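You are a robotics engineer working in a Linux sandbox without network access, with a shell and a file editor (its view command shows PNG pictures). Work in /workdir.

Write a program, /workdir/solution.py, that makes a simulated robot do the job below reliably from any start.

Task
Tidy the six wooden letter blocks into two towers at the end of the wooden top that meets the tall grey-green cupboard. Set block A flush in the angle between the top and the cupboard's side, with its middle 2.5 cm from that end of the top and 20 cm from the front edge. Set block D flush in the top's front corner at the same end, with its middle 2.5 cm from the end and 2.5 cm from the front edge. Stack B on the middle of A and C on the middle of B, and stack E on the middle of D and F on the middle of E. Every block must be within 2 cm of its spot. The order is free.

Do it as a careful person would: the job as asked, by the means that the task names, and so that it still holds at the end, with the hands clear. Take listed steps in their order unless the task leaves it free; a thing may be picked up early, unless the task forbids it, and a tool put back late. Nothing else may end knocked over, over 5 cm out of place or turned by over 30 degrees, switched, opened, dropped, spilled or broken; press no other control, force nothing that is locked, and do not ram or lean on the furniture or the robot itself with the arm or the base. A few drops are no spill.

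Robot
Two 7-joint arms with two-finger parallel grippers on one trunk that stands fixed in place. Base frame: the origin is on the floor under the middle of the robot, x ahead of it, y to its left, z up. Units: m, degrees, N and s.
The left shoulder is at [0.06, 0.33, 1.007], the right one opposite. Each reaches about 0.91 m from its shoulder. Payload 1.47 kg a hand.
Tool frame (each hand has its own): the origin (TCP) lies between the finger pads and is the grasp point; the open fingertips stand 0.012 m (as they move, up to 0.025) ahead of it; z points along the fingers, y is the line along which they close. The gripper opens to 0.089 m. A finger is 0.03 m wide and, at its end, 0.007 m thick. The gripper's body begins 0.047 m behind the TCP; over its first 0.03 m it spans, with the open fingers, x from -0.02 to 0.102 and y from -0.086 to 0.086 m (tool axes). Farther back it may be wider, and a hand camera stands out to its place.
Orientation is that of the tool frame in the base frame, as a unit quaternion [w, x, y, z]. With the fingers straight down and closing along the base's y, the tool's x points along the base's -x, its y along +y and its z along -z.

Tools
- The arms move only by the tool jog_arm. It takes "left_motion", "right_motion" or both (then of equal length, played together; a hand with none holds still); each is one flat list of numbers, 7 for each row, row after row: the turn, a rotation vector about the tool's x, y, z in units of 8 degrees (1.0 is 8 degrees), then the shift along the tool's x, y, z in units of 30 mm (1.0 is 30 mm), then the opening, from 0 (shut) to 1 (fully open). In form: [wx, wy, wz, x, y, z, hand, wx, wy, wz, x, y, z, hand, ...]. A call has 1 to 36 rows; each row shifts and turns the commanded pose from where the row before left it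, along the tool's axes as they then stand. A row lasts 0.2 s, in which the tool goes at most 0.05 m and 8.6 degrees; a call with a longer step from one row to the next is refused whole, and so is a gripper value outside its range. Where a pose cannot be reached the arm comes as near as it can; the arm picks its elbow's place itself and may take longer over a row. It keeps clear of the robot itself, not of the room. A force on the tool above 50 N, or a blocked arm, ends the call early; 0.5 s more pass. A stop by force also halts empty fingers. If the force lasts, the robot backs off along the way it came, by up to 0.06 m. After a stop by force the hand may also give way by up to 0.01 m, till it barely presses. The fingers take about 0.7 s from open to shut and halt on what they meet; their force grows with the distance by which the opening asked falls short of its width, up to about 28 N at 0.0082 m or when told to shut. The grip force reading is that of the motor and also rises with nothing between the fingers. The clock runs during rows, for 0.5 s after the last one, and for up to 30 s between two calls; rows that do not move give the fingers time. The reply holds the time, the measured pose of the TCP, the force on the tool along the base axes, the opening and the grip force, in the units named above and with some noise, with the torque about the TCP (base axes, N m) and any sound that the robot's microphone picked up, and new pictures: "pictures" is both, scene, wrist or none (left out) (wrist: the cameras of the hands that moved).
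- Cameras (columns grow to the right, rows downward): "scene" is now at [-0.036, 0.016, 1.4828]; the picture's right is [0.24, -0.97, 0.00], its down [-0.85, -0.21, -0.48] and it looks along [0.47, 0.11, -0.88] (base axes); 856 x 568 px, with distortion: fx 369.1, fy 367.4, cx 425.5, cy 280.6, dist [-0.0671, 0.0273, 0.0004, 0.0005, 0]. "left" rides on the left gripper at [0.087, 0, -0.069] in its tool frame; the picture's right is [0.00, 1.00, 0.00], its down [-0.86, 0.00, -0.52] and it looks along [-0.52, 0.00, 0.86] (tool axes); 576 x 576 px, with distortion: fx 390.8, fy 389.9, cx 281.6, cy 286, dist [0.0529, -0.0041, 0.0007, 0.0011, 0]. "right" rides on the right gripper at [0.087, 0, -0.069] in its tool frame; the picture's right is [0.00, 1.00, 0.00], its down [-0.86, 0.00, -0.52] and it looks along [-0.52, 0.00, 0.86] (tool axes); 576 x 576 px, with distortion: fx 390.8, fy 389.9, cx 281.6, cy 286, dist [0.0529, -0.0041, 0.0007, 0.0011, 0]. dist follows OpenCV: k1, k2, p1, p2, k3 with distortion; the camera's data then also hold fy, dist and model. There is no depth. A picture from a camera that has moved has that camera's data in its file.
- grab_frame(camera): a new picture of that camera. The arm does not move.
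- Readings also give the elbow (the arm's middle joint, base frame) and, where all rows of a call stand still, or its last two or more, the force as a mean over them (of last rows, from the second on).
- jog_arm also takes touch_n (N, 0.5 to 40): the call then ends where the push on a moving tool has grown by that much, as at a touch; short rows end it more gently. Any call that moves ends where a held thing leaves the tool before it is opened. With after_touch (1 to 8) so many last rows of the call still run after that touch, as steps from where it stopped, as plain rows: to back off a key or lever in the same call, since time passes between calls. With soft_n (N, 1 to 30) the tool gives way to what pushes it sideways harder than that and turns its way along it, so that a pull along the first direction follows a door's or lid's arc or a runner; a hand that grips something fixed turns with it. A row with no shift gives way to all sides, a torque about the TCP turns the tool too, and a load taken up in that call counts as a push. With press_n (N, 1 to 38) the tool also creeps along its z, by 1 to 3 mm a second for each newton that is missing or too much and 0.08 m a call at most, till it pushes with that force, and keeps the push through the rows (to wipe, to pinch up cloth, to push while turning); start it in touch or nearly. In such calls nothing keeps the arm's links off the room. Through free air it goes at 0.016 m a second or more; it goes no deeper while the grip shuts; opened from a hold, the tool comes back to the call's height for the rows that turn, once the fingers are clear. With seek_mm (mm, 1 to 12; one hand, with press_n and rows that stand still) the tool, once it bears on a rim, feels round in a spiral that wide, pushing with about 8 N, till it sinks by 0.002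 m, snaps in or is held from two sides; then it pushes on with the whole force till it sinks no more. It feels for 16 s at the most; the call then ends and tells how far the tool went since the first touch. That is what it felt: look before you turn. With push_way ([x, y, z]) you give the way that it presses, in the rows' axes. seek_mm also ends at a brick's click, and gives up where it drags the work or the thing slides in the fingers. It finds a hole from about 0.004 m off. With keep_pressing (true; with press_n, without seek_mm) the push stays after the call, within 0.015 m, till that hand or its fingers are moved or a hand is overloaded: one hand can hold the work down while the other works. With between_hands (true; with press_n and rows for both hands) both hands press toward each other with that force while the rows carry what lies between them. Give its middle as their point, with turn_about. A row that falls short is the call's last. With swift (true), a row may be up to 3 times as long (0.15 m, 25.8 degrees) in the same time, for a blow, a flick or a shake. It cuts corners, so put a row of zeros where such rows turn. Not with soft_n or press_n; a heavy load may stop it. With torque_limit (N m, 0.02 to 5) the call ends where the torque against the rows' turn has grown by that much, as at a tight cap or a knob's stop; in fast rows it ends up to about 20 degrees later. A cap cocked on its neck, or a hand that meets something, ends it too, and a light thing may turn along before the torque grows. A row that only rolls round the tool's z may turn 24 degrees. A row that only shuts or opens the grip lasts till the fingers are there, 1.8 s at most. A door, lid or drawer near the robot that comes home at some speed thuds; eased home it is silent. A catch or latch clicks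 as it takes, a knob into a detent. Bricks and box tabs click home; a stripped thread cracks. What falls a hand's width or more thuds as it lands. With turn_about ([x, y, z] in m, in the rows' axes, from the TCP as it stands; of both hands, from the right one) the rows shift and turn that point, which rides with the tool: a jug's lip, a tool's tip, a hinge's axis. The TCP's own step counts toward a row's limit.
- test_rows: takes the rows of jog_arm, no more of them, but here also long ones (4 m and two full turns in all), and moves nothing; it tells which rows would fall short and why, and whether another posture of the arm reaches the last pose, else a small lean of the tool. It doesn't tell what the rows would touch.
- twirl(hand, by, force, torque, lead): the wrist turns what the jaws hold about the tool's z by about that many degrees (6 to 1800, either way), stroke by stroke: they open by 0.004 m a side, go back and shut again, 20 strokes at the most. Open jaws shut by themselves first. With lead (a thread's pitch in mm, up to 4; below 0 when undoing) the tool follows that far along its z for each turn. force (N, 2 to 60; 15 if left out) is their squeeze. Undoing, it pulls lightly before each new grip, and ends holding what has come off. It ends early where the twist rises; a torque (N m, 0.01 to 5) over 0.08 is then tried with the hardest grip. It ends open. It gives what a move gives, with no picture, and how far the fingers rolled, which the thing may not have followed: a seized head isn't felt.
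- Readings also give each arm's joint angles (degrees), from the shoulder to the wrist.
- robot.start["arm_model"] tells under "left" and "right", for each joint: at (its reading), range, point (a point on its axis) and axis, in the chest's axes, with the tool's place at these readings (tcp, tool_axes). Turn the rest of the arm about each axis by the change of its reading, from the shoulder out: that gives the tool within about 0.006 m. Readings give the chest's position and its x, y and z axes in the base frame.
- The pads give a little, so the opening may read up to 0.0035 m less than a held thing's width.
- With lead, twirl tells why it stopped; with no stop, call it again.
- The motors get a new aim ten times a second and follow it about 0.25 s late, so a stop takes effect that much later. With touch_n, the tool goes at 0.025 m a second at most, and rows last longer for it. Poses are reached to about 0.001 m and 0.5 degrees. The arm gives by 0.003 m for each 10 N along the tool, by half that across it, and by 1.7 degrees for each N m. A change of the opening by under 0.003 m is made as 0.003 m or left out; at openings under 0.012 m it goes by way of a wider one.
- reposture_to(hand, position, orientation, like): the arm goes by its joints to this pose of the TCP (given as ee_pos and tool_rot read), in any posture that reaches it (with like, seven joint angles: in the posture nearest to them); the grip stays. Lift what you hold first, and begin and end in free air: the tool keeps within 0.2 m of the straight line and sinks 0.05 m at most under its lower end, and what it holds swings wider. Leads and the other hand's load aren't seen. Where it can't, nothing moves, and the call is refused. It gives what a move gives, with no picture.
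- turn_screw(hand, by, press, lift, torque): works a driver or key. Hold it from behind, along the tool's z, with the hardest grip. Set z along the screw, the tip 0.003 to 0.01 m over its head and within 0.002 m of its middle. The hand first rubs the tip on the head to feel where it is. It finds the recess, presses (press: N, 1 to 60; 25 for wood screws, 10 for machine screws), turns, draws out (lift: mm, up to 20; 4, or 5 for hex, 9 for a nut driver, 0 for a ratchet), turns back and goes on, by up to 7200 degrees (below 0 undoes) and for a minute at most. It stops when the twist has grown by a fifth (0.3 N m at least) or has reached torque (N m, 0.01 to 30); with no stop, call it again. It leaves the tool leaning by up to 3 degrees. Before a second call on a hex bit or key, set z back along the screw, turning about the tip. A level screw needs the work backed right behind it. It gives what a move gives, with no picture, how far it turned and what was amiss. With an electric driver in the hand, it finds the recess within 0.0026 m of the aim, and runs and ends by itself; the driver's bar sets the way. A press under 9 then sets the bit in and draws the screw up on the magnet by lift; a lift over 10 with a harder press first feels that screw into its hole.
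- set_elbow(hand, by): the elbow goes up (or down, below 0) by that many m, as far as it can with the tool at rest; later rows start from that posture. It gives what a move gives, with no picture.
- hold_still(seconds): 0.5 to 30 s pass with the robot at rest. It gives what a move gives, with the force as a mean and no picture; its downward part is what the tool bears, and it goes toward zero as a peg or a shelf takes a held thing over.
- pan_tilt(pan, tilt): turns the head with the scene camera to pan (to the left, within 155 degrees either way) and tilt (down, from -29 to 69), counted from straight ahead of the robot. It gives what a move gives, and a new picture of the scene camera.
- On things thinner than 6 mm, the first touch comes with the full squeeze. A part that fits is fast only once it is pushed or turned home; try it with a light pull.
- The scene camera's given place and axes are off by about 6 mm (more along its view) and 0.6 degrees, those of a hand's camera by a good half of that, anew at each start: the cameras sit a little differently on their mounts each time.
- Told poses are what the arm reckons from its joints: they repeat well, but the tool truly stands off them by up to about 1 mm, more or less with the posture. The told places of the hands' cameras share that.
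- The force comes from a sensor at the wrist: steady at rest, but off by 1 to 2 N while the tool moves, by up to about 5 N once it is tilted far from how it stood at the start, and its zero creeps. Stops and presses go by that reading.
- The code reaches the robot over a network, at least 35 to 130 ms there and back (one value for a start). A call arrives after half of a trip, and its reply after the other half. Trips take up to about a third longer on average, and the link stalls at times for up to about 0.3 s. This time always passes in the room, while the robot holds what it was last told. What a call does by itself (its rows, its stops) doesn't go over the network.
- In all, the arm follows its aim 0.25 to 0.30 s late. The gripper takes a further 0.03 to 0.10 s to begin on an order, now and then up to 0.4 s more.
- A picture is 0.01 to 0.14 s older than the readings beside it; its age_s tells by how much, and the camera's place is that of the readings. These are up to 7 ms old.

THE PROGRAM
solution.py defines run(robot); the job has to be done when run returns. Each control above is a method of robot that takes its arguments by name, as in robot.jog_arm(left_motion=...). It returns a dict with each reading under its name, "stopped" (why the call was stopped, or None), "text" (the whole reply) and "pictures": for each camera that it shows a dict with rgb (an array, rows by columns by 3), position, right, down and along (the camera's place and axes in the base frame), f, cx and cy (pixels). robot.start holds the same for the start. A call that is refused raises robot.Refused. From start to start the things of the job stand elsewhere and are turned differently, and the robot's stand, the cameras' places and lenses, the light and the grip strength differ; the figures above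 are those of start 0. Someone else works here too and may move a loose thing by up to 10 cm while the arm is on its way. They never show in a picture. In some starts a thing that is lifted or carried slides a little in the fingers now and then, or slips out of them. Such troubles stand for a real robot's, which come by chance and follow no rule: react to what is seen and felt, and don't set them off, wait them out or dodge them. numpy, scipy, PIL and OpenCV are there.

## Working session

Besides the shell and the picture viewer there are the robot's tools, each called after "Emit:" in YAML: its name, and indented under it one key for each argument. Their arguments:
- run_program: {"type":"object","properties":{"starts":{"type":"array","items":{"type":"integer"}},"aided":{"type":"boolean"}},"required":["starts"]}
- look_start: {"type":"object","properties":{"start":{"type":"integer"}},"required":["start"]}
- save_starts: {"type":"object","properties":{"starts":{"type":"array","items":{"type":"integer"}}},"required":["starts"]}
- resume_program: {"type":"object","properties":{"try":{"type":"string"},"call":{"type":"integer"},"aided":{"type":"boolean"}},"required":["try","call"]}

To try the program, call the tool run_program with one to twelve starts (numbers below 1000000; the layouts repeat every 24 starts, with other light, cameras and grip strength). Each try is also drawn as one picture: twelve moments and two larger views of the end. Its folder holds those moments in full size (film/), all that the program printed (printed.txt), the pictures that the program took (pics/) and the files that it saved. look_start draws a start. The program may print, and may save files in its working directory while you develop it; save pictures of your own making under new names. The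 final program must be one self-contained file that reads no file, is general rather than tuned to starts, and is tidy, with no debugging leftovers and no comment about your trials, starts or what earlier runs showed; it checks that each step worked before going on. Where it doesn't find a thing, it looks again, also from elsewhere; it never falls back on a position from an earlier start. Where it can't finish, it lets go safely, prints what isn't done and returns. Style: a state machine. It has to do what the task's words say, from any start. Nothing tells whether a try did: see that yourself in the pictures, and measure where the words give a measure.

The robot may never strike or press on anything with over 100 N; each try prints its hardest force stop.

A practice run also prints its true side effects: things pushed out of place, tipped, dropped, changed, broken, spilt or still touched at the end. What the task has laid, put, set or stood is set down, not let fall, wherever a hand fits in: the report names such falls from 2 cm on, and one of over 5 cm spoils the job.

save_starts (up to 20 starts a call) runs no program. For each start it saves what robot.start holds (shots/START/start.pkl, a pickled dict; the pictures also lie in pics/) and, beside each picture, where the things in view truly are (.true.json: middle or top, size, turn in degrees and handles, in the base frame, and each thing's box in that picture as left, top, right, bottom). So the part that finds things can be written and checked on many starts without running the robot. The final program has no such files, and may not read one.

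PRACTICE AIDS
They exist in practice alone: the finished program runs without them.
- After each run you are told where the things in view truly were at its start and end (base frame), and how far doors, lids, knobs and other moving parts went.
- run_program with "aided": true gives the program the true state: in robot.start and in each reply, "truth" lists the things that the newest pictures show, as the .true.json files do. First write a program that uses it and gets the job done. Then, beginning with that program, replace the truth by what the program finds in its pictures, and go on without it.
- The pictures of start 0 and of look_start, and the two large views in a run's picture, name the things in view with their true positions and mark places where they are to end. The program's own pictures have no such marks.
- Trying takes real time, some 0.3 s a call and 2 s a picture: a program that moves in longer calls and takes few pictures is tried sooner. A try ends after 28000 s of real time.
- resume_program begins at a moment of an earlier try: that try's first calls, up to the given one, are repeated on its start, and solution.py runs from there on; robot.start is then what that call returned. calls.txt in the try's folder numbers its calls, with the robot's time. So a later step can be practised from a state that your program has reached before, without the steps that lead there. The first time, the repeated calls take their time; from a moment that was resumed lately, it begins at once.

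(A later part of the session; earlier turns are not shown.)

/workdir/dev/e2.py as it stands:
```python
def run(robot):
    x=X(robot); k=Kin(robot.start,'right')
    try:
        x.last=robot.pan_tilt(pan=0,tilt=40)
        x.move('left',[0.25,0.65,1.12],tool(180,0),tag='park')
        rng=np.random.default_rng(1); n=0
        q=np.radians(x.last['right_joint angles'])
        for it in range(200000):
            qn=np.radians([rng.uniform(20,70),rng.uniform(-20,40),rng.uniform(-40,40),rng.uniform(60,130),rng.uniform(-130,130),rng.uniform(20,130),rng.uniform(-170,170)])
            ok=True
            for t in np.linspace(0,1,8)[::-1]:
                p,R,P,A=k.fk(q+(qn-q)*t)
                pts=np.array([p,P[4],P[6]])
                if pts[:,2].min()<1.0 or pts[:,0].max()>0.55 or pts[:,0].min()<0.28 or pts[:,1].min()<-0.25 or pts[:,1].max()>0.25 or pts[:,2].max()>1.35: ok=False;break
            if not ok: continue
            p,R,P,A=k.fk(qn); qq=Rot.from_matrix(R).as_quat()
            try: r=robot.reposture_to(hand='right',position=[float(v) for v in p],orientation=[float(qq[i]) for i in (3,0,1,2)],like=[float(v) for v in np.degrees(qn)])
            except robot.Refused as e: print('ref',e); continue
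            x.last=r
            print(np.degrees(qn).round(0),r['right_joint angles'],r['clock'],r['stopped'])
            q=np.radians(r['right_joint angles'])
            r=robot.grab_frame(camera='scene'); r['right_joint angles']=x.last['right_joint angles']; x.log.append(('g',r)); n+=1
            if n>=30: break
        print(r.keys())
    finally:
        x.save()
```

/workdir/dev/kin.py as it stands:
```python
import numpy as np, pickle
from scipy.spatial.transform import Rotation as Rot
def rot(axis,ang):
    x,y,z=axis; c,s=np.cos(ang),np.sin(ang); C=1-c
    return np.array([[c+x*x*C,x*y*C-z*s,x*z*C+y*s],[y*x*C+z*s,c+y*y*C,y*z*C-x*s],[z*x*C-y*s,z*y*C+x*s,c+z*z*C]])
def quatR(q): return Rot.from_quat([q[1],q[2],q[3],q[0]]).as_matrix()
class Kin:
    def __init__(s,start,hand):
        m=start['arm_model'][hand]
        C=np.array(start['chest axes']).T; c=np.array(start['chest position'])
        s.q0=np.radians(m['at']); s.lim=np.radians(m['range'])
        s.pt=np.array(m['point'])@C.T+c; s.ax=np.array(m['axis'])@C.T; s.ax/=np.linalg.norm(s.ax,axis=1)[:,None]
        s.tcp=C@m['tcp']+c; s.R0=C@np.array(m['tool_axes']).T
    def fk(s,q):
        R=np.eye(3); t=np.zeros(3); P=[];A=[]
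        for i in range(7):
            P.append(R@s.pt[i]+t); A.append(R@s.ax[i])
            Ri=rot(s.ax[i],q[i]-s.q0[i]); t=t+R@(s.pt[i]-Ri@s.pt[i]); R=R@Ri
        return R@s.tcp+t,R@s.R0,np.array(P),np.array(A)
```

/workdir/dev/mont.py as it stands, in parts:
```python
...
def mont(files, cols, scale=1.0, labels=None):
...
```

```bash
cd /workdir; sed -i 's/pts\[:,2\].max()>1.35/pts[:,2].max()>(1.35 if t==1 else 1.5)/; s/pts\[:,0\].min()<0.28/pts[:,0].min()<(0.3 if t==1 else 0.24)/; s/range(200000)/range(40000)/' dev/e2.py; cat dev/exp_lib.py dev/kin.py dev/e2.py > solution.py
```

```text
(no output)
```

Emit:
run_program:
  starts: [3]
  aided: true

```text
start 3: the program ran to its end; ended at 116 s after 64 calls; force stops 0; side effects: none; picture: runs/005_start3/film.png
truly, at the start (base frame, m): letter block middle [0.75, 0.179, 0.87], turned 90.0 degrees; letter block middle [0.75, -0.001, 0.87], turned 90.0 degrees; letter block middle [0.638, 0.012, 0.87], turned 104.0 degrees; letter block middle [0.63, 0.179, 0.87], turned 90.0 degrees; letter block middle [0.76, 0.089, 0.87], turned 90.0 degrees; letter block middle [0.632, 0.075, 0.87], turned -165.0 degrees; used nappy middle [0.66, 0.3, 0.877]
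truly, at the end (base frame, m): letter block middle [0.75, 0.179, 0.87], turned 90.0 degrees; letter block middle [0.75, -0.001, 0.87], turned 90.0 degrees; letter block middle [0.638, 0.012, 0.87], turned 104.0 degrees; letter block middle [0.63, 0.179, 0.87], turned 90.0 degrees; letter block middle [0.76, 0.089, 0.87], turned 90.0 degrees; letter block middle [0.632, 0.075, 0.87], turned -165.0 degrees
truly, parts that move: baby scale tare button slides from 0 (shut) to 2 (open) mm: -0 at the start, -0 to -0 on the way, -0 at the end; linen cupboard door turns from 0 (shut) to 100 (open) degrees: 0 at the start, 0 to 0 on the way, 0 at the end
. 128. 107.  36. 161.] [64.8, -15.5, -26.3, 128.2, 107.9, 36.7, 160.7] 33.7 None
[ 54.  19. -40.  96.  59. 103.  70.] [51.1, 18.6, -36.2, 95.7, 57.7, 102.6, 70.4] 36.4 None
[ 61.  -3. -21. 105.   7.  82. -97.] [56.8, -2.6, -16.4, 104.7, 7.2, 82.2, -97.3] 40.5 None
ref it found no way there; nothing moved
[ 61.  -3. -22. 112. 119.  45.  23.] [52.4, -3.0, -13.7, 112.2, 119.4, 46.1, 23.6] 43.8 None
[  29.   10.   13.  101.   62.   57. -170.] [28.2, 9.9, 13.3, 100.8, 61.7, 56.9, -169.7] 48.5 None
[ 59.  38. -20.  70.  64.  94. -18.] [58.6, 38.1, -19.5, 69.1, 63.2, 94.5, -17.8] 52.4 None
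[ 46.  -6. -21. 122.  52.  79. 117.] [51.1, -6.6, -26.3, 121.8, 51.4, 78.7, 117.0] 56.0 None
[ 52.  -0. -23. 119.  66.  83.  41.] [53.5, -0.1, -24.6, 119.1, 65.8, 83.5, 40.9] 58.4 None
[ 46.  15.  -6.  96. 104.  82. -81.] [47.4, 15.3, -6.9, 96.1, 104.4, 82.1, -80.8] 61.7 None
[ 29.  -1.  17. 103.   8.  40. -69.] [35.7, -1.1, 9.6, 103.1, 8.2, 40.2, -68.8] 64.4 None
ref it found no way there; nothing moved
[  33.   -8.  -11.  116.   95.   49. -103.] [28.0, -7.5, -6.2, 116.0, 94.9, 49.3, -102.4] 67.1 None
[ 30.  -2.  -2. 102. -11.  83. -38.] [25.6, -2.1, 2.4, 101.5, -10.8, 83.1, -38.3] 70.1 None
[ 65.  15. -26.  95. -26. 112.  99.] [63.2, 14.7, -24.2, 94.4, -26.3, 112.2, 99.9] 73.6 None
[ 33.  20. -10.  71.  17. 114.  61.] [32.5, 20.6, -8.9, 71.0, 16.8, 114.2, 61.5] 75.4 None
[ 63.  20. -15.  74.  -7. 102. 145.] [60.8, 20.4, -12.2, 73.6, -8.0, 101.9, 146.0] 77.9 None
[  36.   16.   -1.   84.   48.   83. -127.] [32.9, 15.6, 3.4, 83.8, 46.7, 82.4, -126.7] 84.1 None
[ 30.  -1.   6. 102. 130.  37. 135.] [29.1, -0.8, 7.2, 101.8, 129.7, 36.6, 135.0] 90.1 None
[ 25.  20.  12. 108.  86. 100.  18.] [27.1, 19.6, 9.2, 108.0, 86.2, 101.1, 17.7] 93.3 None
[ 42.   8.  -8.  96.  90.  78. 108.] [39.5, 8.4, -4.7, 96.2, 89.4, 77.1, 108.0] 96.0 None
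[ 55.  21. -38.  83.  93.  92.  41.] [55.8, 21.7, -40.1, 82.3, 93.7, 92.8, 40.6] 98.2 None
[ 69.  -0. -33. 103.  36.  80. 154.] [69.4, -0.2, -34.1, 103.4, 36.6, 80.4, 154.3] 101.3 None
[  33.   21.   -7.   69.   15.  116. -167.] [28.9, 21.0, -1.7, 69.3, 13.7, 116.1, -166.0] 108.5 None
[  64.   15.  -22.   88.   31.   83. -104.] [60.9, 15.0, -17.4, 88.6, 30.4, 82.3, -103.5] 110.6 None
[  38.   22.   -6.   87.   85.   94. -132.] [36.5, 22.2, -4.4, 87.0, 84.1, 93.0, -132.5] 112.5 None
[ 47.  -7. -18. 103.  95.  59.   7.] [44.4, -6.5, -16.0, 102.9, 94.9, 59.8, 7.7] 116.2 None
dict_keys(['stopped', 'text', 'taken', 'truth', 'pictures', 'right_joint angles'])
```

```bash
cd /workdir; cat > dev/shape.py <<'E'
import sys; sys.path.insert(0,'dev')
from kin import *; from mont import *
np.set_printoptions(precision=3,suppress=True,linewidth=200)
def project(c,P):
    d=P-c['position']; z=d@c['along']; x=d@c['right']/z; y=d@c['down']/z
    k1,k2,p1,p2,k3=c['dist']; r2=x*x+y*y; g=1+r2*(k1+r2*(k2+r2*k3))
    return np.stack([c['f']*(x*g+2*p1*x*y+p2*(r2+2*x*x))+c['cx'],c['fy']*(y*g+p1*(r2+2*y*y)+2*p2*x*y)+c['cy']],-1),z
def frames(k,q):
    "frames of link4, link5, link6, tool: origin and axes"
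    p,R,P,A=k.fk(q); W=P[4]
    z5=-A[4] if A[4]@(W-P[3])<0 else A[4]
    y5=A[5]; x5=np.cross(y5,z5)
    z6=R[:,2]; x6=np.cross(y5,z6)
    y4=A[3]; x4=np.cross(y4,z5)
    return {4:(W,np.c_[x4,y4,z5]),5:(W,np.c_[x5,y5,z5]),6:(W,np.c_[x6,y5,z6]),7:(p,R)}
log=pickle.load(open('runs/005_start3/log.pkl','rb'))
k=Kin(log[0][1],'right')
V=[(r['pictures']['scene'],np.radians(r['right_joint angles'])) for t,r in log if t=='g']
def rect(c,o,a,b,ra,rb,s=2000):
    u,v=np.meshgrid(np.arange(ra[0],ra[1],1/s),np.arange(rb[0],rb[1],1/s))
    px,z=project(c,o+u[...,None]*a+v[...,None]*b)
    im=cv2.remap(c['rgb'][...,::-1],px[...,0].astype('f'),px[...,1].astype('f'),cv2.INTER_CUBIC)
    im=(255*(im/255.)**1.8).astype(np.uint8)
    for t in np.arange(-30,30,2):
        x=int((t/100-ra[0])*s); y=int((t/100-rb[0])*s)
        col=(0,0,255) if t==0 else (255,160,0)
        o2=im.copy(); cv2.line(o2,(x,0),(x,2000),col,1); cv2.line(o2,(0,y),(2000,y),col,1); im=cv2.addWeighted(im,.6,o2,.4,0)
        cv2.putText(im,str(t),(x,12),0,.4,(0,255,0)); cv2.putText(im,str(t),(0,y),0,.4,(0,255,0))
    return im
if __name__=='__main__':
    ims=[];lab=[]
    for L,ax,ra,rb in ((5,0,(-.1,.14),(-.24,.08)),(5,1,(-.12,.12),(-.24,.08)),(6,1,(-.15,.09),(-.1,.22)),(6,0,(-.1,.14),(-.1,.22)),(7,1,(-.1,.14),(-.28,.04)),(7,0,(-.12,.12),(-.28,.04))):
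        sc=[]
        for c,q in V:
            o,F=frames(k,q)[L]; m=o+F[:,2]*{5:-0.05,6:0.02,7:-0.1}[L]; d=c['position']-m; d/=np.linalg.norm(d); sc.append(d@F[:,ax])
        i=np.argmax(np.abs(sc)); c,q=V[i]; o,F=frames(k,q)[L]
        ims.append(rect(c,o,F[:,1-ax],F[:,2],ra,rb)); lab.append(f'   L{L} {"yx"[ax]}z {sc[i]:.2f}')
    cv2.imwrite('dev/m1.png',mont(ims,3,1.0,lab))
E
python3 dev/shape.py
```

```text
(no output)
```

View /workdir/dev/m1.png

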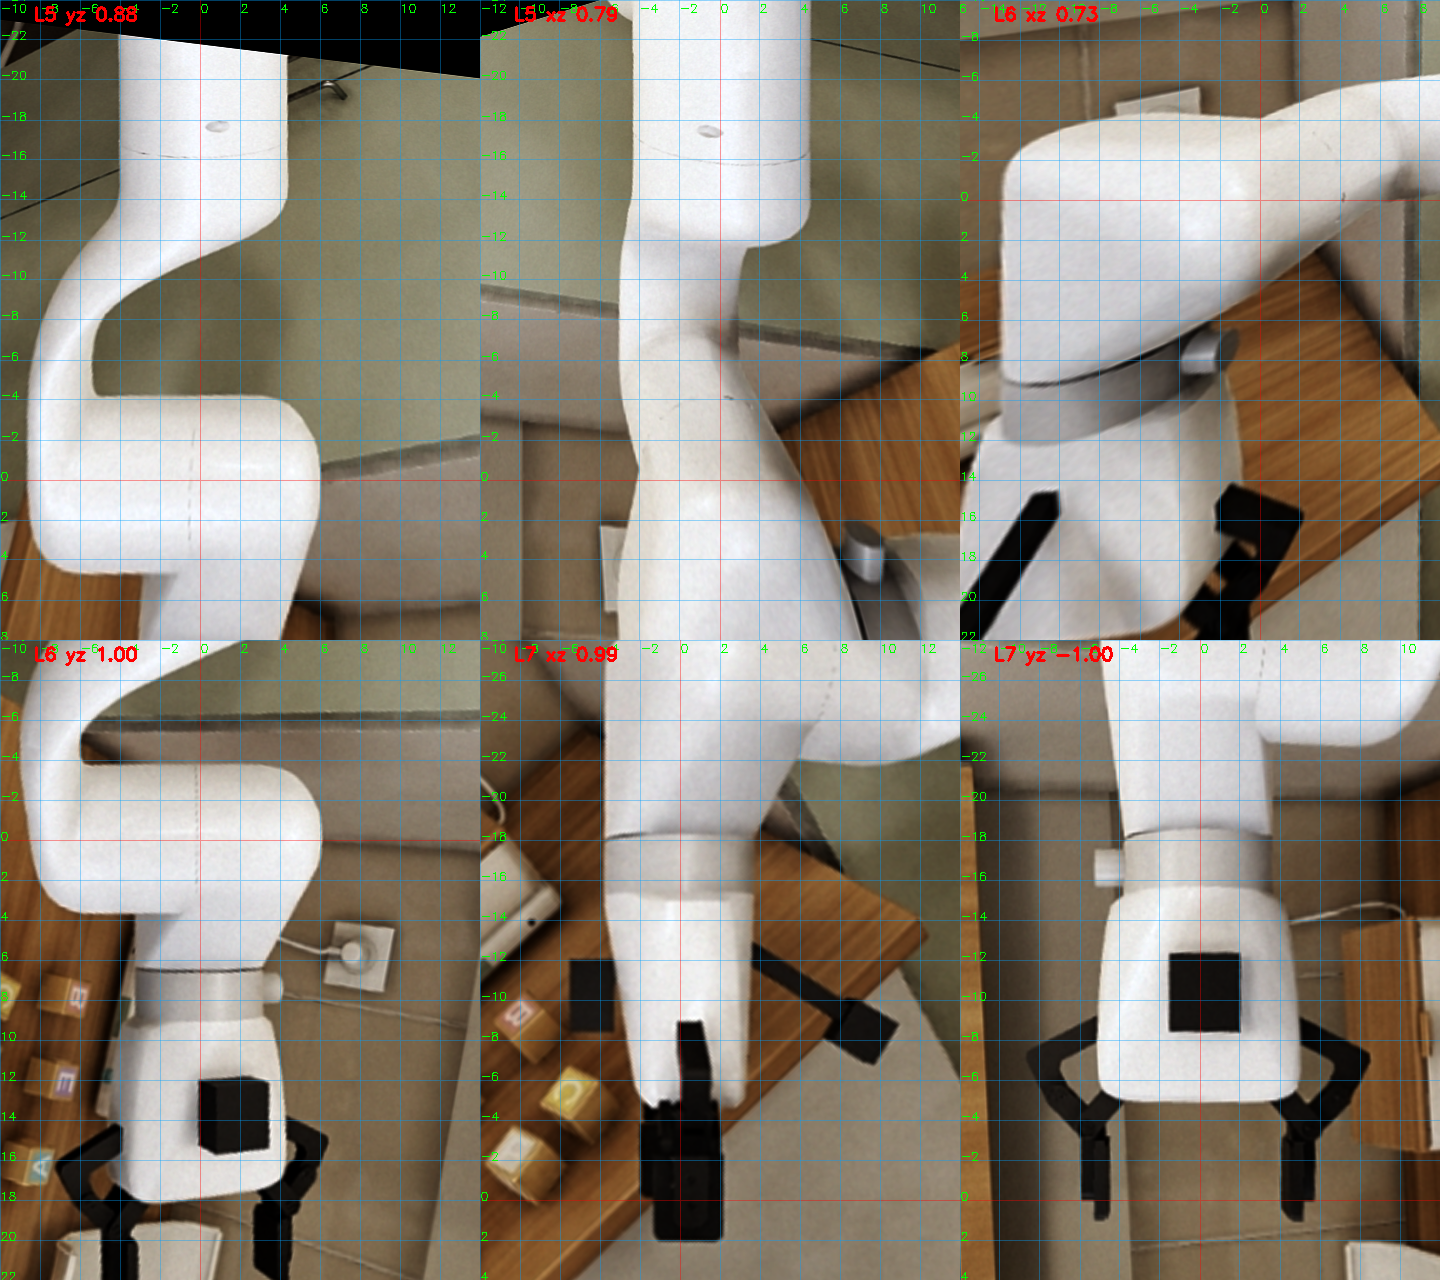

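```bash
cd /workdir; cat > dev/t1.py <<'E'
import sys; sys.path.insert(0,'dev')
from kin import *
np.set_printoptions(precision=1,suppress=True,linewidth=200)
log=pickle.load(open('runs/003_start0/log.pkl','rb'))
K={h:Kin(log[0][1],h) for h in('left','right')}
def step(k,q,p,R,W=np.ones(7)):
    for i in range(3):
        pp,RR,P,A=k.fk(q); J=np.r_[np.cross(A,pp-P).T,A.T*0.3]
        e=np.r_[p-pp,0.3*Rot.from_matrix(R@RR.T).as_rotvec()]
        q=q+W*(J.T@np.linalg.solve(J*W@J.T+1e-6*np.eye(6),e))
    return q
prev=log[0][1]
for t,r in log[1:]:
    h='left' if t=='park' else 'right'; k=K[h]
    q=np.radians(prev[h+'_joint angles']); q1=np.radians(r[h+'_joint angles'])
    p0,R0,_,_=k.fk(q); p1,R1,P,A=k.fk(q1); rv=Rot.from_matrix(R0.T@R1).as_rotvec()
    for s in np.linspace(0,1,20): q=step(k,q,p0+(p1-p0)*s,R0@Rot.from_rotvec(rv*s).as_matrix())
    print(t,np.degrees(q1),np.degrees(q-q1),'fk err mm',(p1-r[h+'_ee_pos'])*1000, (P[3]-r[h+'_elbow'])*1000)
    if t=='wall':
        W=P[4]; f=-A[4] if A[4]@(W-P[3])<0 else A[4]; y=A[5]
        for z,yy,rad in ((0,-0.05,0.04),(0,-0.066,0.02),(-0.04,-0.066,0.02),(-0.07,-0.065,0.02),(-0.1,-0.048,0.02),(-0.14,0,0.042)):
            c=W+f*z+y*yy; print(c*1000,[(np.hypot(max(x0-c[0],0),max(c[1]+0.17,0))-rad)*1000 for x0 in (0.479,0.498)])
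    prev=r
E
python3 dev/t1.py
```

```text
park [  61.8  -66.4  -45.1  109.6  -47.4  118.3 -167.5] [-11.2   9.8  -2.1   1.6   7.1  -9.   -8.3] fk err mm [ 0.1 -0.6  0.2] [-0.2  0.1  0.3]
v1 [  38.7   13.4    6.5   86.7   -1.5   80.1 -134.7] [ 0.5 -0.  -0.6  0.   0.1 -0.  -0.1] fk err mm [ 0.1  0.2 -0.3] [ 0.2  0.  -0.1]
v2 [  43.7   11.8    5.9  101.5  -19.7   55.  -120.9] [ 0.3 -0.  -0.3  0.   0.1 -0.  -0. ] fk err mm [0.1 0.1 0.4] [-0.2 -0.3  0.1]
v3 [ 39.5  11.4   3.   94.2  -1.   74.2 -92.3] [ 0.8 -0.  -0.9  0.   0.2 -0.  -0.1] fk err mm [ 0.5 -0.2 -0.1] [-0.1 -0.4 -0.2]
v4 [ 40.1   6.6   0.2 100.2  -0.1  73.4 -49.5] [ 0.8  0.  -0.8  0.   0.1 -0.  -0.1] fk err mm [-0.5  0.4 -0. ] [-0.1 -0.5 -0. ]
v5 [ 43.2  12.6   0.5  92.2 -15.9  90.8 -44.4] [ 0.4 -0.  -0.4  0.   0.1 -0.  -0.1] fk err mm [ 0.5 -0.5 -0.6] [ 0.8  0.3 -0.6]
v6 [ 39.   25.2  -5.4  78.5 -15.9  89.  -54.3] [-1.8 -0.   2.4 -0.1 -0.9  0.2  0.6] fk err mm [ 0.2  0.6 -0.1] [-0.1  0.5 -0.2]
v7 [ 38.1  28.6  -4.7  89.6 -16.4  75.3 -49.8] [ 0.5  0.  -0.6  0.   0.3 -0.1 -0.2] fk err mm [ 0.  -0.3 -0.4] [0.4 0.6 0.3]
v8 [ 34.3  22.9  -6.1 100.  -18.1  69.  -53.4] [ 0.3  0.  -0.4  0.   0.1 -0.  -0.1] fk err mm [0.4 0.1 0. ] [ 0.4 -0.3 -0.5]
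wall [ 34.   21.9  -5.6 101.7 -18.5  67.9 -54.3] [ 0.2  0.  -0.3  0.   0.1 -0.  -0.1] fk err mm [ 0.9  0.2 -0.4] [ 0.9 -0.   0.3]
[ 514.  -128.5 1149.9] [np.float64(1.529855255439784), np.float64(1.529855255439784)]
[ 523.7 -140.3 1154.7] [np.float64(9.731434871306583), np.float64(9.731434871306583)]
[ 494.1 -155.6 1176.7] [np.float64(-5.639575259312479), np.float64(-5.11685864503655)]
[ 471.3 -166.4 1193. ] [np.float64(-11.493622781785861), np.float64(6.958548330468575)]
[ 438.8 -165.4 1204.5] [np.float64(20.48325148239764), np.float64(39.40027823327699)]
[ 380.1 -145.4 1212.2] [np.float64(59.918225389161094), np.float64(78.44374201067222)]
back [ 37.2  28.8  -3.8  89.1 -17.   75.6 -50.1] [ 0.2  0.  -0.3  0.   0.1 -0.  -0.1] fk err mm [ 0.1 -0.2  0.2] [0.3 0.4 0.5]
b2 [ 34.3  -2.9   0.6 128.5  -0.2  54.2 -54.9] [ 1.   0.  -1.   0.  -0.1  0.   0. ] fk err mm [ 0.2 -0.2 -0.6] [ 0.9 -0.4  0.4]
b3 [ 34.1   0.1   0.7 130.3   0.2  49.8 -55.3] [ 0.2 -0.  -0.2  0.   0.  -0.  -0. ] fk err mm [-0.2  0.9 -0.1] [0.6 0.3 0.1]
table [ 33.9   1.6   0.8 131.5   0.1  47.  -55.2] [ 0.2 -0.  -0.2  0.   0.   0.  -0. ] fk err mm [ 0.3  0.  -0.2] [0.3 0.4 0.4]
b3 [ 33.8  -0.3   0.9 130.9   0.1  49.3 -55.7] [ 0.1 -0.  -0.1  0.  -0.  -0.   0. ] fk err mm [ 0.4 -0.1  0.1] [ 0.2 -0.1  0.2]
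table [ 33.7   1.3   1.1 131.8   0.   46.8 -55.1] [ 0.2 -0.  -0.2  0.   0.  -0.  -0. ] fk err mm [0.4 0.5 0.3] [-0.1 -0.2 -0.3]
b3 [ 33.7  -0.3   1.2 130.9   0.   49.3 -55.1] [ 0.  0. -0.  0. -0. -0.  0.] fk err mm [-0.   0.7  0. ] [0.1 0.3 0.3]
table [ 33.4   1.7   1.2 132.    0.   46.2 -55.2] [ 0.1 -0.  -0.1  0.   0.  -0.  -0. ] fk err mm [ 0.6 -0.3  0.4] [-0.1 -0.1  0.4]
b3 [ 33.4  -0.4   1.4 131.    0.   49.4 -55.6] [ 0.1  0.  -0.1  0.  -0.  -0.   0. ] fk err mm [ 0.  -0.3 -0.2] [ 0.6 -0.1  0.3]
table [ 33.2   2.8   1.6 132.3  -0.1  44.9 -55.1] [ 0.2 -0.  -0.2  0.   0.  -0.  -0. ] fk err mm [0.4 0.3 0.3] [0.3 0.  0.2]
b3 [ 32.8  -5.1   2.  125.6  -0.1  59.3 -55. ] [ 0.4  0.  -0.4  0.  -0.   0.   0. ] fk err mm [ 0.2 -0.   0.1] [ 0.3 -0.3  0.4]
```

```bash
cd /workdir; cat > dev/vis0.py <<'E'
import sys,json; sys.path.insert(0,'dev')
from kin import *; from mont import *
def project(c,P):
    d=P-c['position']; z=d@c['along']; x=d@c['right']/z; y=d@c['down']/z
    k1,k2,p1,p2,k3=c['dist']; r2=x*x+y*y; g=1+r2*(k1+r2*(k2+r2*k3))
    return np.stack([c['f']*(x*g+2*p1*x*y+p2*(r2+2*x*x))+c['cx'],c['fy']*(y*g+p1*(r2+2*y*y)+2*p2*x*y)+c['cy']],-1),z
def blocks(i):
    t=json.load(open(f'shots/{i}/pics/000_scene.true.json'))['things']
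    return [(np.array(x['centre']),x['yaw']) for x in t if x['name']=='letter block']
if __name__=='__main__':
    ims=[]
    for i in (0,1,4,5,7,12,13,15,16,18,20,21):
        s=pickle.load(open(f'shots/{i}/start.pkl','rb'))
        for ctr,yaw in blocks(i):
            best=None
            for h in('left','right'):
                c=s['pictures'][h]; px,z=project(c,ctr+[0,0,.02])
                ok=20<px[0]<556 and 20<px[1]<(345 if abs(px[0]-288)>120 else 500)
                if best is None or (ok and (not best[2] or z<best[1])): best=(c,z,ok)
            u,v=np.meshgrid(np.arange(-32,32,.5)/1000,np.arange(-32,32,.5)/1000)
            a=np.radians(yaw); ex=np.array([np.cos(a),np.sin(a),0]); ey=np.array([np.sin(a),-np.cos(a),0])
            px,z=project(best[0],ctr+[0,0,.02]+u[...,None]*ex+v[...,None]*ey)
            ims.append(cv2.remap(best[0]['rgb'][...,::-1],px[...,0].astype('f'),px[...,1].astype('f'),cv2.INTER_CUBIC))
    cv2.imwrite('dev/m1.png',mont(ims,12))
E
python3 dev/vis0.py
```

```text
(no output)
```

View /workdir/dev/m1.png

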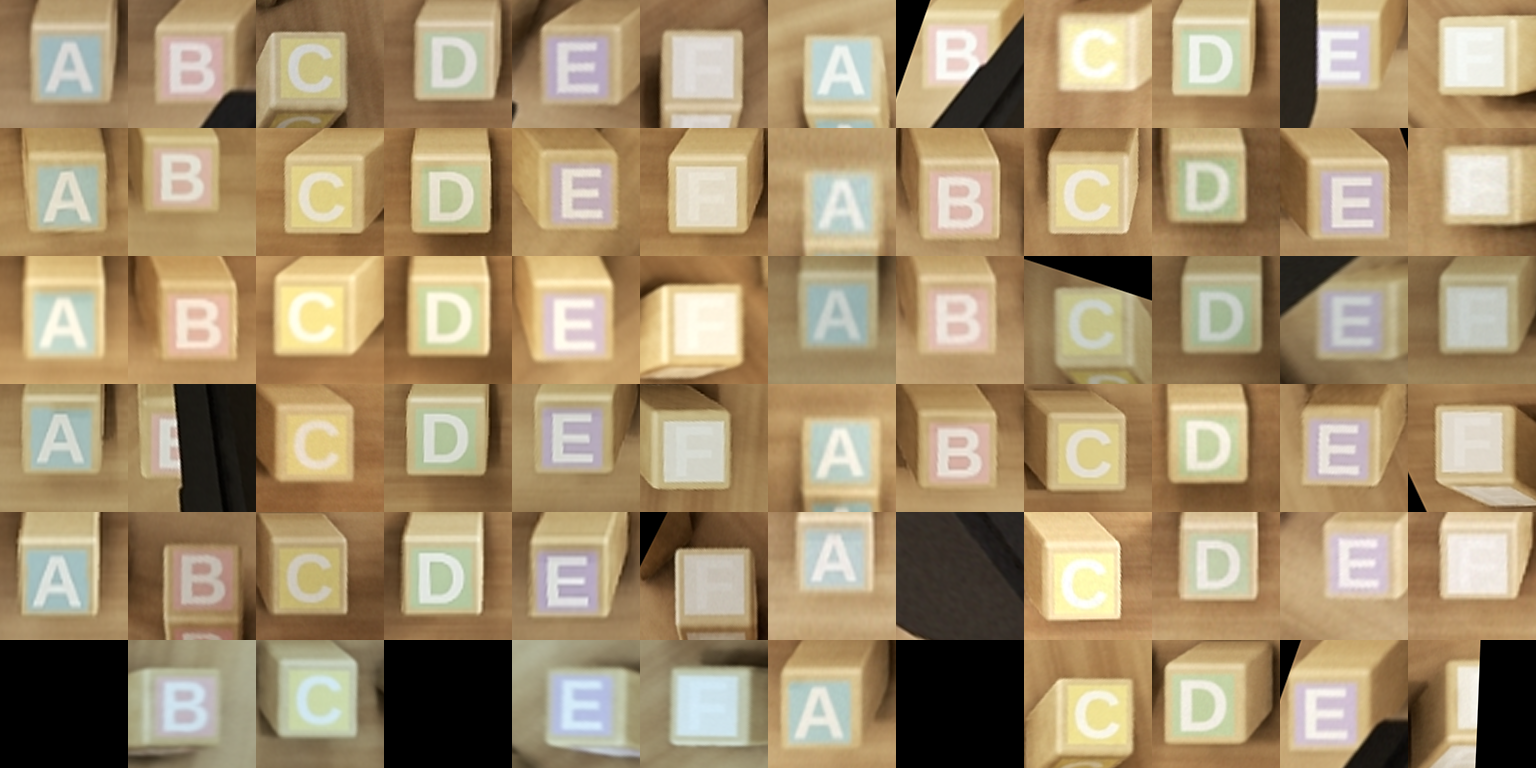

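```bash
cd /workdir; mkdir -p dev/src; cat > dev/src/00_head.py <<'E'
"""Stack six letter blocks into two towers at the cupboard end of a wooden top.

The robot first measures the top, the cupboard, the blocks and the things around them, and
calibrates its hand cameras on the blocks' letters. A state machine then moves one block at a
time, looking before each grasp, before each set-down and after it. Every move is checked against
a model of the arm and the room. Lengths are in metres and angles in radians, in the base frame.
"""
import itertools
from dataclasses import dataclass, replace

import cv2
import numpy as np
from scipy import ndimage
from scipy.optimize import least_squares
from scipy.spatial.transform import Rotation

HANDS = ("left", "right")
DEG = np.pi / 180
UP = np.array([0.0, 0.0, 1.0])

SIDE = 0.04    # edge of a block
PANEL = 0.032  # edge of the coloured panel that bears the letter

# Each tower from the bottom up, with its middle's distance from the front edge and from the end.
TOWERS = {"ABC": (0.20, 0.025), "DEF": (0.025, 0.025)}
LETTERS = "".join(TOWERS)


# ---------------------------------------------------------------------------- geometry

def turn(vector):
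    """Rotation matrix of a rotation vector."""
    return cv2.Rodrigues(np.asarray(vector, float))[0]


def turn_of(matrix):
    """Rotation vector of a rotation matrix."""
    return Rotation.from_matrix(matrix).as_rotvec()


def yawed(angle):
    return turn(UP * angle)


def wrap(angle, period=2 * np.pi):
    return (angle + period / 2) % period - period / 2


def length(vector):
    return np.linalg.norm(vector, axis=-1)


def lattice(*axes):
    """All combinations of the axes' values, as an array with one more dimension."""
    return np.stack(np.meshgrid(*axes, indexing="ij"), axis=-1)


def box_distance(points, centre, axes, half):
    """Signed distance of points from a box."""
    excess = np.abs((points - centre) @ axes) - half
    return length(np.maximum(excess, 0)) + np.minimum(excess.max(axis=-1), 0)


@dataclass
class Block:
    centre: np.ndarray
    yaw: float

    @property
    def axes(self):
        return yawed(self.yaw)


E
cat > dev/src/10_view.py <<'E'
# ---------------------------------------------------------------------------- pictures

class View:
    """A picture with its camera. `mount` corrects the told camera: a shift and a turn."""

    def __init__(self, camera, picture, mount):
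        self.camera, self.picture, self.mount = camera, picture, mount
        self.rgb = picture["rgb"].astype(np.float32)
        self.focal = np.array([picture["f"], picture.get("fy", picture["f"])])
        self.middle = np.array([picture["cx"], picture["cy"]])
        self.dist = np.asarray(picture.get("dist", np.zeros(5)), float)
        told = np.column_stack([picture[axis] for axis in ("right", "down", "along")])
        self.told_axes = Rotation.from_matrix(told).as_matrix()

    @property
    def position(self):
        return self.picture["position"] + self.told_axes @ self.mount[:3]

    @property
    def axes(self):
        return self.told_axes @ turn(self.mount[3:])

    def project(self, points):
        """Pixels of points; far outside the picture for those out of view."""
        local = (points - self.position) @ self.axes
        depth = np.maximum(local[..., 2], 1e-3)
        x, y = (np.clip(local[..., i] / depth, -3, 3) for i in (0, 1))
        k1, k2, p1, p2, k3 = self.dist
        r2 = np.minimum(x * x + y * y, 3.0)
        gain = 1 + r2 * (k1 + r2 * (k2 + r2 * k3))
        bent = np.stack([x * gain + 2 * p1 * x * y + p2 * (r2 + 2 * x * x),
                         y * gain + 2 * p2 * x * y + p1 * (r2 + 2 * y * y)], axis=-1)
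        return np.where(local[..., 2:] > 1e-3, bent * self.focal + self.middle, -1e3)

    def sample(self, points, image=None):
        """The picture (or an image like it) at points; zero outside it."""
        image = self.rgb if image is None else image
        pixels = self.project(points).astype(np.float32)
        values = cv2.remap(image, pixels.reshape(pixels.shape[0], -1, 2), None, cv2.INTER_LINEAR)
        return values.reshape(points.shape[:-1] + image.shape[2:])

    def lift(self, pixels, height):
        """The points at this height that the pixels show."""
        ideal = cv2.undistortPoints(((pixels - self.middle) / self.focal).reshape(-1, 1, 2),
                                    np.eye(3), self.dist)[:, 0]
        rays = np.column_stack([ideal, np.ones(len(ideal))]) @ self.axes.T
        return self.position + rays * ((height - self.position[2]) / rays[:, 2:])


def flat_grid(x, y, height):
    return lattice(x, y, [height])[:, :, 0]


E
cat > dev/src/20_letters.py <<'E'
# ---------------------------------------------------------------------------- letters

def arc(x, y, rx, ry, start, end):
    angles = np.linspace(start, end, 14) * DEG
    return list(zip(x + rx * np.cos(angles), y + ry * np.sin(angles)))


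# The letters' strokes in mm from the panel's middle, x to the right and y up.
STROKES = {
    "A": [[(-10.5, -14), (0, 14), (10.5, -14)], [(-6, -4.2), (6, -4.2)]],
    "B": [[(-7.7, -14), (-7.7, 14)], [(-7, 10), *arc(2, 5.2, 5.2, 4.8, 90, -90), (-7, 0.4)],
          [*arc(2.5, -4.8, 5.7, 5.2, 90, -90), (-7, -10)]],
    "C": [arc(0.5, 0, 9.2, 10.2, 35, 325)],
    "D": [[(-7.7, -14), (-7.7, 14)], [(-7, 10), *arc(-0.5, 0, 8.7, 10, 90, -90), (-7, -10)]],
    "E": [[(-7, -14), (-7, 14)], [(-7, 10), (7.5, 10)], [(-7, 0.2), (6.5, 0.2)],
          [(-7, -10), (8, -10)]],
    "F": [[(-6, -14), (-6, 14)], [(-6, 10), (7.5, 10)], [(-6, -0.6), (7, -0.6)]],
}
STROKE_WIDTH, LETTER_HEIGHT = 4.5, 24.0
FACE_MM = np.arange(-18.0, 18.5)
FACE = flat_grid(FACE_MM / 1000, FACE_MM / 1000, 0.0)  # sample points on a block's top
IN_PANEL = (np.abs(FACE[..., :2]).max(axis=-1) < PANEL / 2 - 0.0015).ravel()


def draw_face(strokes):
    """Three patterns on FACE, as columns: plain wood, the panel and the letter."""
    fine = lattice(*[np.arange(-18.4, 18.5, 0.2)] * 2)
    ink = np.zeros(fine.shape[:2], np.uint8)
    for stroke in strokes:
        corners = np.round((np.array(stroke)[:, ::-1] + 18.4) * 5).astype(np.int32)
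        cv2.polylines(ink, [corners], False, 1, round(STROKE_WIDTH * 5))
    ink[np.abs(fine[..., 1]) > LETTER_HEIGHT / 2] = 0
    panel = np.abs(fine).max(axis=-1) < PANEL * 500
    return np.column_stack([ndimage.gaussian_filter(layer.astype(float), 4)[2::5, 2::5].ravel()
                            for layer in (np.ones_like(ink), panel, ink)])


def standardised(values, axis=-1):
    values = values - values.mean(axis=axis, keepdims=True)
    return values / (np.linalg.norm(values, axis=axis, keepdims=True) + 1e-6)


PATTERNS = {letter: draw_face(strokes) for letter, strokes in STROKES.items()}
BASES = {letter: np.linalg.qr(pattern)[0] for letter, pattern in PATTERNS.items()}


@dataclass
class Sighting:
    """A letter panel seen on a block's top."""
    letter: str
    block: Block
    size: float     # apparent size over the true size
    quality: float  # share of the face's contrast that panel and letter explain
    legibility: float


def face_colours(view, height, x, y, yaw, size=1.0):
    return view.sample(size * FACE @ yawed(yaw).T + [x, y, height]).reshape(-1, 3).astype(float)


def fit_panel(view, height, letter, guess):
    """Align a letter's pattern with the picture, from a guess of x, y and yaw."""
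    basis = BASES[letter]
    unit = np.array([0.001, 0.001, 0.05, 0.05])

    def misfit(pose):
        colours = face_colours(view, height, *pose)
        return (colours - basis @ (basis.T @ colours)).ravel() / (length(colours.std(axis=0)) + 1)

    pose = np.array([*guess, 1.0])
    for _ in range(12):
        slopes = np.column_stack([misfit(pose + step) - misfit(pose - step)
                                  for step in np.diag(0.25 * unit)]) / 0.5
        change = np.clip(np.linalg.lstsq(slopes, -misfit(pose), rcond=None)[0], -1.5, 1.5)
        pose += change * unit
        if np.abs(change).max() < 0.02:
            break
    blue = face_colours(view, height, *pose)[IN_PANEL, 2]
    return Sighting(letter, Block(np.array([*pose[:2], height - SIDE / 2]), wrap(pose[2])), pose[3],
                    quality=1 - np.sum(misfit(pose) ** 2) / len(basis),
                    legibility=standardised(blue) @ standardised(PATTERNS[letter][IN_PANEL, 2]))


def read_panel(view, height, spot):
    """The letter panel that best fits the picture within a few mm of a spot."""
    span, size = np.arange(-24, 25) / 1000, len(FACE_MM)
    patch = flat_grid(span, span, 0.0)
    yaws = np.arange(0, 360, 7.5) * DEG
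    blue = view.sample(np.array([patch @ yawed(yaw).T for yaw in yaws]) + [*spot, height])[..., 2]
    windows = np.lib.stride_tricks.sliding_window_view(blue, (size, size), axis=(1, 2))
    windows = standardised(windows.reshape(*windows.shape[:3], -1))
    scores = np.array([length(windows @ BASES[letter][:, 1:].astype(np.float32))
                       for letter in LETTERS])
    letter, yaw, i, j = np.unravel_index(scores.argmax(), scores.shape)
    if scores.max() < 0.6:
        return None
    offset = yawed(yaws[yaw]) @ patch[i + size // 2, j + size // 2]
    return fit_panel(view, height, LETTERS[letter], (*(spot + offset[:2]), yaws[yaw]))


def find_panels(view, height, middle, reach):
    """The letter panels that lie at this height within `reach` of `middle`."""
    step = 0.002
    span = np.arange(-reach - 0.03, reach + 0.03, step)
    grid = flat_grid(middle[0] + span, middle[1] + span, height)
    blue = np.log(np.maximum(view.sample(grid)[..., 2], 50))
    radius = length(lattice(*[np.arange(-15, 16) * step] * 2))
    disc, ring = radius < 0.014, (radius > 0.022) & (radius < 0.03)
    paler = cv2.filter2D(blue, -1, disc / disc.sum() - ring / ring.sum())
    peaks = np.argwhere((paler == ndimage.maximum_filter(paler, 11)) & (paler > 0.15))
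    peaks = sorted(map(tuple, peaks), key=lambda peak: -paler[peak])[:24]
    return [s for s in (read_panel(view, height, grid[peak][:2]) for peak in peaks) if s]


E
cat > dev/build.sh <<'E'
#!/bin/bash
cd /workdir; cat dev/src/*.py > dev/sol.py
E
chmod +x dev/build.sh; dev/build.sh
cat > dev/t2.py <<'E'
import sys,json,pickle,time; sys.path.insert(0,'dev')
from sol import *; from mont import mont
from vis0 import blocks
good=[];bad=[];acc={l:[] for l in LETTERS};t=time.time()
for i in range(24):
    s=pickle.load(open(f'shots/{i}/start.pkl','rb')); B=blocks(i)
    for h in HANDS:
        v=View(h,s['pictures'][h],np.zeros(6))
        for g in find_panels(v,0.89,(0.55,0.15),0.3):
            d=[length(g.block.centre-c) for c,_ in B]; k=np.argmin(d)
            rec=(i,h,g.letter,LETTERS[k],round(d[k]*1000),round(wrap(g.block.yaw-B[k][1]*DEG)/DEG,1),round(g.size,3),round(g.quality,2),round(g.legibility,2))
            if d[k]<0.015 and g.letter==LETTERS[k]:
                good.append(rec)
                if g.quality>0.7 and length(v.position-g.block.centre)<0.4:
                    sp=np.arange(-22,22.01,.2)/1000
                    acc[g.letter].append(v.sample(g.size*flat_grid(sp,sp,0)@g.block.axes.T+g.block.centre+UP*.02))
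            else: bad.append(rec)
print(time.time()-t,len(good),len(bad))
for l in LETTERS:
    G=np.array([g[5:] for g in good if g[2]==l]); print(l,len(G),np.percentile(G,[0,10,50,100],axis=0).T.round(2).tolist())
for b in sorted(bad,key=lambda b:-b[7])[:25]: print(*b)
pickle.dump({l:np.mean(a,0) for l,a in acc.items()},open('dev/avg.pkl','wb'))
ims=[np.rot90(np.mean(acc[l],0)[...,::-1]).astype(np.uint8) for l in LETTERS]
ims+=[cv2.resize(np.rot90((PATTERNS[l]@[[80]*3,[80]*3,[90]*3]).reshape(37,37,3)).astype(np.uint8),(185,185)) for l in LETTERS]
ims=[cv2.copyMakeBorder(np.ascontiguousarray(m),*[(221-len(m))//2]*4,0) for m in ims]
cv2.imwrite('dev/m1.png',mont(ims,6))
E
python3 dev/t2.py
```

```text
57.92623209953308 127 269
A 19 [[-0.2, -0.02, 0.3, 12.0], [0.92, 0.92, 0.95, 1.07], [0.47, 0.77, 0.92, 0.94], [0.53, 0.83, 0.92, 0.96]]
B 27 [[-178.5, -1.18, 0.0, 138.7], [0.95, 0.96, 0.98, 1.02], [0.42, 0.67, 0.9, 0.93], [0.48, 0.7, 0.92, 0.95]]
C 33 [[-3.1, -0.4, 0.1, 1.3], [0.94, 0.95, 0.98, 1.02], [0.8, 0.83, 0.86, 0.89], [0.85, 0.89, 0.92, 0.96]]
D 19 [[-163.0, -0.0, 0.3, 1.3], [0.96, 0.96, 0.98, 1.05], [0.46, 0.78, 0.81, 0.86], [0.39, 0.86, 0.9, 0.93]]
E 22 [[-1.1, -0.4, -0.1, 0.8], [0.94, 0.95, 0.98, 1.01], [0.86, 0.87, 0.92, 0.93], [0.84, 0.86, 0.89, 0.92]]
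F 7 [[-0.5, -0.44, 0.0, 0.3], [0.92, 0.93, 0.95, 0.96], [0.93, 0.95, 0.97, 0.99], [0.7, 0.75, 0.84, 0.87]]
15 right E F 3 -0.0 0.945 0.98 0.75
16 left E F 5 0.3 0.95 0.98 0.75
20 right B F 2 179.0 0.938 0.98 0.61
1 left E F 4 0.2 0.929 0.97 0.69
3 left B F 2 -179.4 0.944 0.97 0.64
4 right B F 8 -0.6 0.91 0.97 0.59
7 left B F 2 -179.6 0.957 0.97 0.62
7 right B F 5 -179.8 0.948 0.97 0.61
12 right E F 1 -0.3 0.935 0.97 0.7
13 left B F 5 -179.8 0.948 0.97 0.57
15 left B F 4 0.6 0.94 0.97 0.63
16 right B F 6 -179.7 0.932 0.97 0.59
8 left B F 7 0.3 0.917 0.96 0.58
10 right B F 8 -179.4 0.923 0.96 0.58
11 right B F 5 -89.8 0.915 0.96 0.13
12 left B F 3 -179.9 0.938 0.96 0.63
14 right B F 5 179.7 0.931 0.96 0.49
17 left B F 16 -179.6 0.966 0.95 0.61
2 right B F 13 -179.9 0.902 0.94 0.57
5 left B F 5 0.1 0.923 0.94 0.56
6 right B F 4 179.9 0.917 0.94 0.6
17 left B B 21 1.2 1.017 0.91 0.91
17 left A A 19 0.5 0.972 0.91 0.94
17 left E E 21 0.7 0.999 0.88 0.89
17 left C C 17 0.3 1.011 0.88 0.91
numpy/_core/fromnumeric.py:3860: RuntimeWarning: Mean of empty slice.
  return _methods._mean(a, axis=axis, dtype=dtype,
numpy/_core/_methods.py:144: RuntimeWarning: invalid value encountered in scalar divide
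  ret = ret.dtype.type(ret / rcount)
Traceback (most recent call last):
  File "/workdir/dev/t2.py", line 23, in <module>
    ims=[np.rot90(np.mean(acc[l],0)[...,::-1]).astype(np.uint8) for l in LETTERS]
                  ~~~~~~~~~~~~~~~~~^^^^^^^^^^
IndexError: invalid index to scalar variable.
```

View /workdir/dev/m1.png

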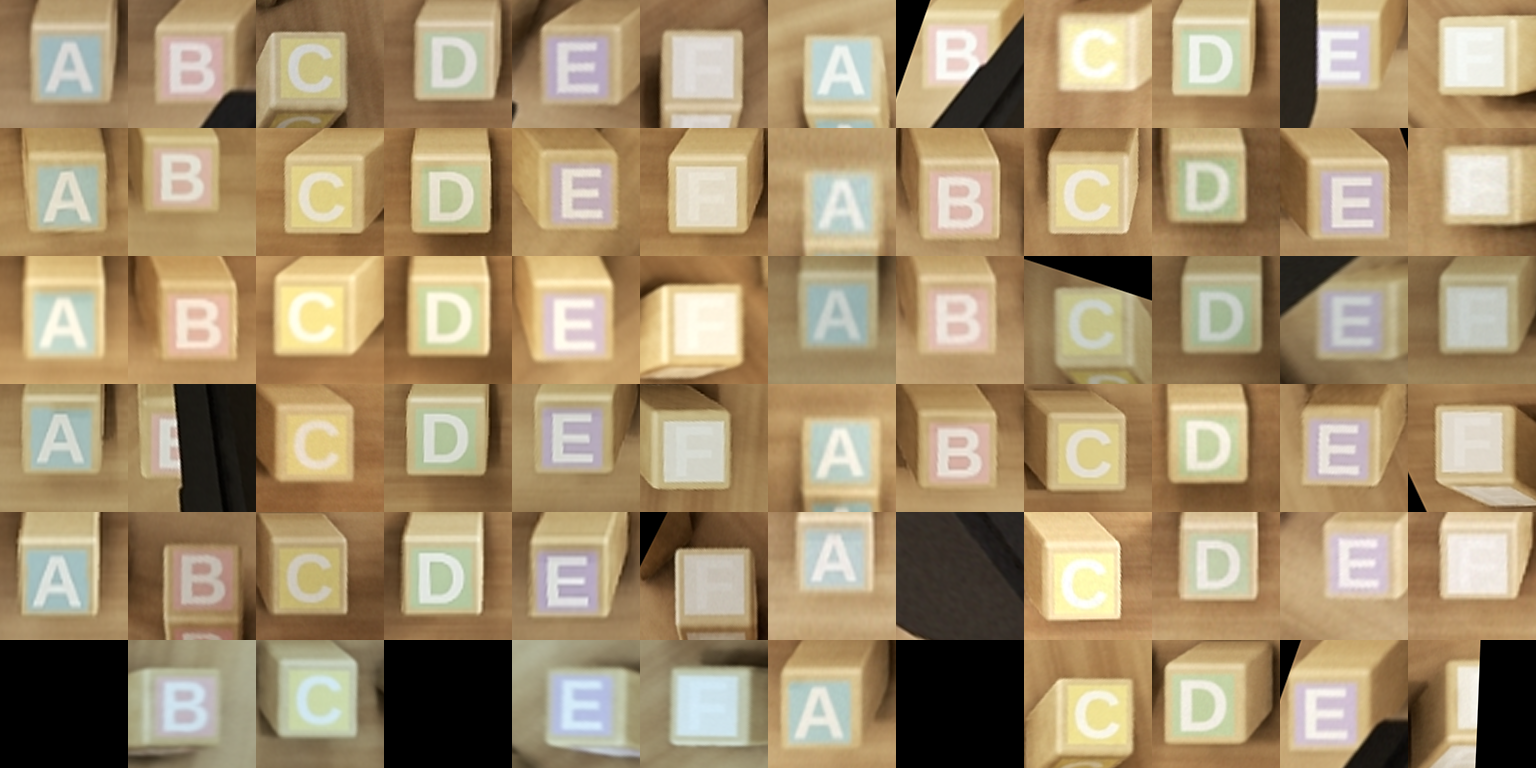

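```bash
cd /workdir; python3 - <<'E'
import re
p='dev/src/20_letters.py'; s=open(p).read()
s=s.replace('''    offset = yawed(yaws[yaw]) @ patch[i + size // 2, j + size // 2]
    return fit_panel(view, height, LETTERS[letter], (*(spot + offset[:2]), yaws[yaw]))
''','''    offset = yawed(yaws[yaw]) @ patch[i + size // 2, j + size // 2]
    seen = fit_panel(view, height, LETTERS[letter], (*(spot + offset[:2]), yaws[yaw]))
    # A faint letter hardly counts beside the panel's rim, so read it again without the rim.
    poses = [(*seen.block.centre[:2], seen.block.yaw + k * np.pi / 2) for k in range(4)]
    faces = [face_colours(view, height, *pose, seen.size) for pose in poses]
    letter, k = max(itertools.product(LETTERS, range(4)),
                    key=lambda choice: legibility(faces[choice[1]], choice[0]))
    return seen if (letter, k) == (seen.letter, 0) else fit_panel(view, height, letter, poses[k])
''')
s=s.replace('''def fit_panel(''','''def legibility(colours, letter):
    """How well the inside of a panel matches a letter, up to 1."""
    return standardised(colours[IN_PANEL, 1:].sum(axis=1)) @ standardised(PATTERNS[letter][IN_PANEL, 2])


def fit_panel(''')
s=s.replace('''    blue = face_colours(view, height, *pose)[IN_PANEL, 2]
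''','')
s=s.replace("legibility=standardised(blue) @ standardised(PATTERNS[letter][IN_PANEL, 2]))","legibility=legibility(face_colours(view, height, *pose), letter))")
open(p,'w').write(s)
E
sed -i 's/^PANEL = 0.032/PANEL = 0.030/' dev/src/00_head.py; sed -i 's/d\[k\]<0.015/d[k]<0.025/; s/<0.4:/<0.45:/' dev/t2.py; dev/build.sh; python3 dev/t2.py | head -20
```

```text
61.097355127334595 159 245
A 22 [[-53.6, 0.0, 0.45, 110.3], [0.81, 0.93, 0.96, 1.08], [0.37, 0.51, 0.9, 0.94], [0.32, 0.62, 0.95, 0.97]]
B 26 [[-161.2, -0.75, -0.15, 1.3], [0.94, 0.96, 0.99, 1.09], [0.53, 0.86, 0.92, 0.95], [0.52, 0.88, 0.93, 0.97]]
C 34 [[-3.3, -0.4, 0.1, 1.4], [0.94, 0.96, 0.99, 1.02], [0.79, 0.82, 0.86, 0.91], [0.83, 0.89, 0.92, 0.96]]
D 19 [[-75.3, 0.0, 0.3, 1.3], [0.96, 0.97, 0.98, 1.08], [0.44, 0.78, 0.82, 0.87], [0.29, 0.84, 0.89, 0.91]]
E 27 [[-1.2, -0.64, 0.0, 8.9], [0.94, 0.96, 0.99, 1.02], [0.4, 0.73, 0.92, 0.94], [0.36, 0.71, 0.94, 0.97]]
F 31 [[-157.7, -0.7, 0.1, 105.9], [0.88, 0.95, 0.98, 1.25], [0.27, 0.89, 0.92, 0.95], [0.45, 0.72, 0.87, 0.93]]
18 right E C 255 162.8 1.013 0.66 0.5
8 left A A 50 -0.8 0.9 0.65 0.79
0 left A D 131 -81.1 0.863 0.63 0.44
10 left C D 256 -5.2 1.128 0.62 0.39
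16 right A B 52 -99.9 1.046 0.62 0.52
5 left A A 46 2.0 0.862 0.61 0.72
8 left F A 77 -86.4 1.001 0.61 0.51
13 left F E 90 88.7 1.078 0.61 0.5
1 left F E 82 85.5 1.077 0.6 0.51
4 left F E 81 142.4 1.042 0.6 0.53
16 left E B 106 -109.3 1.128 0.6 0.52
12 left F E 80 38.0 1.008 0.59 0.57
1 left A D 87 -92.7 0.865 0.57 0.49
```

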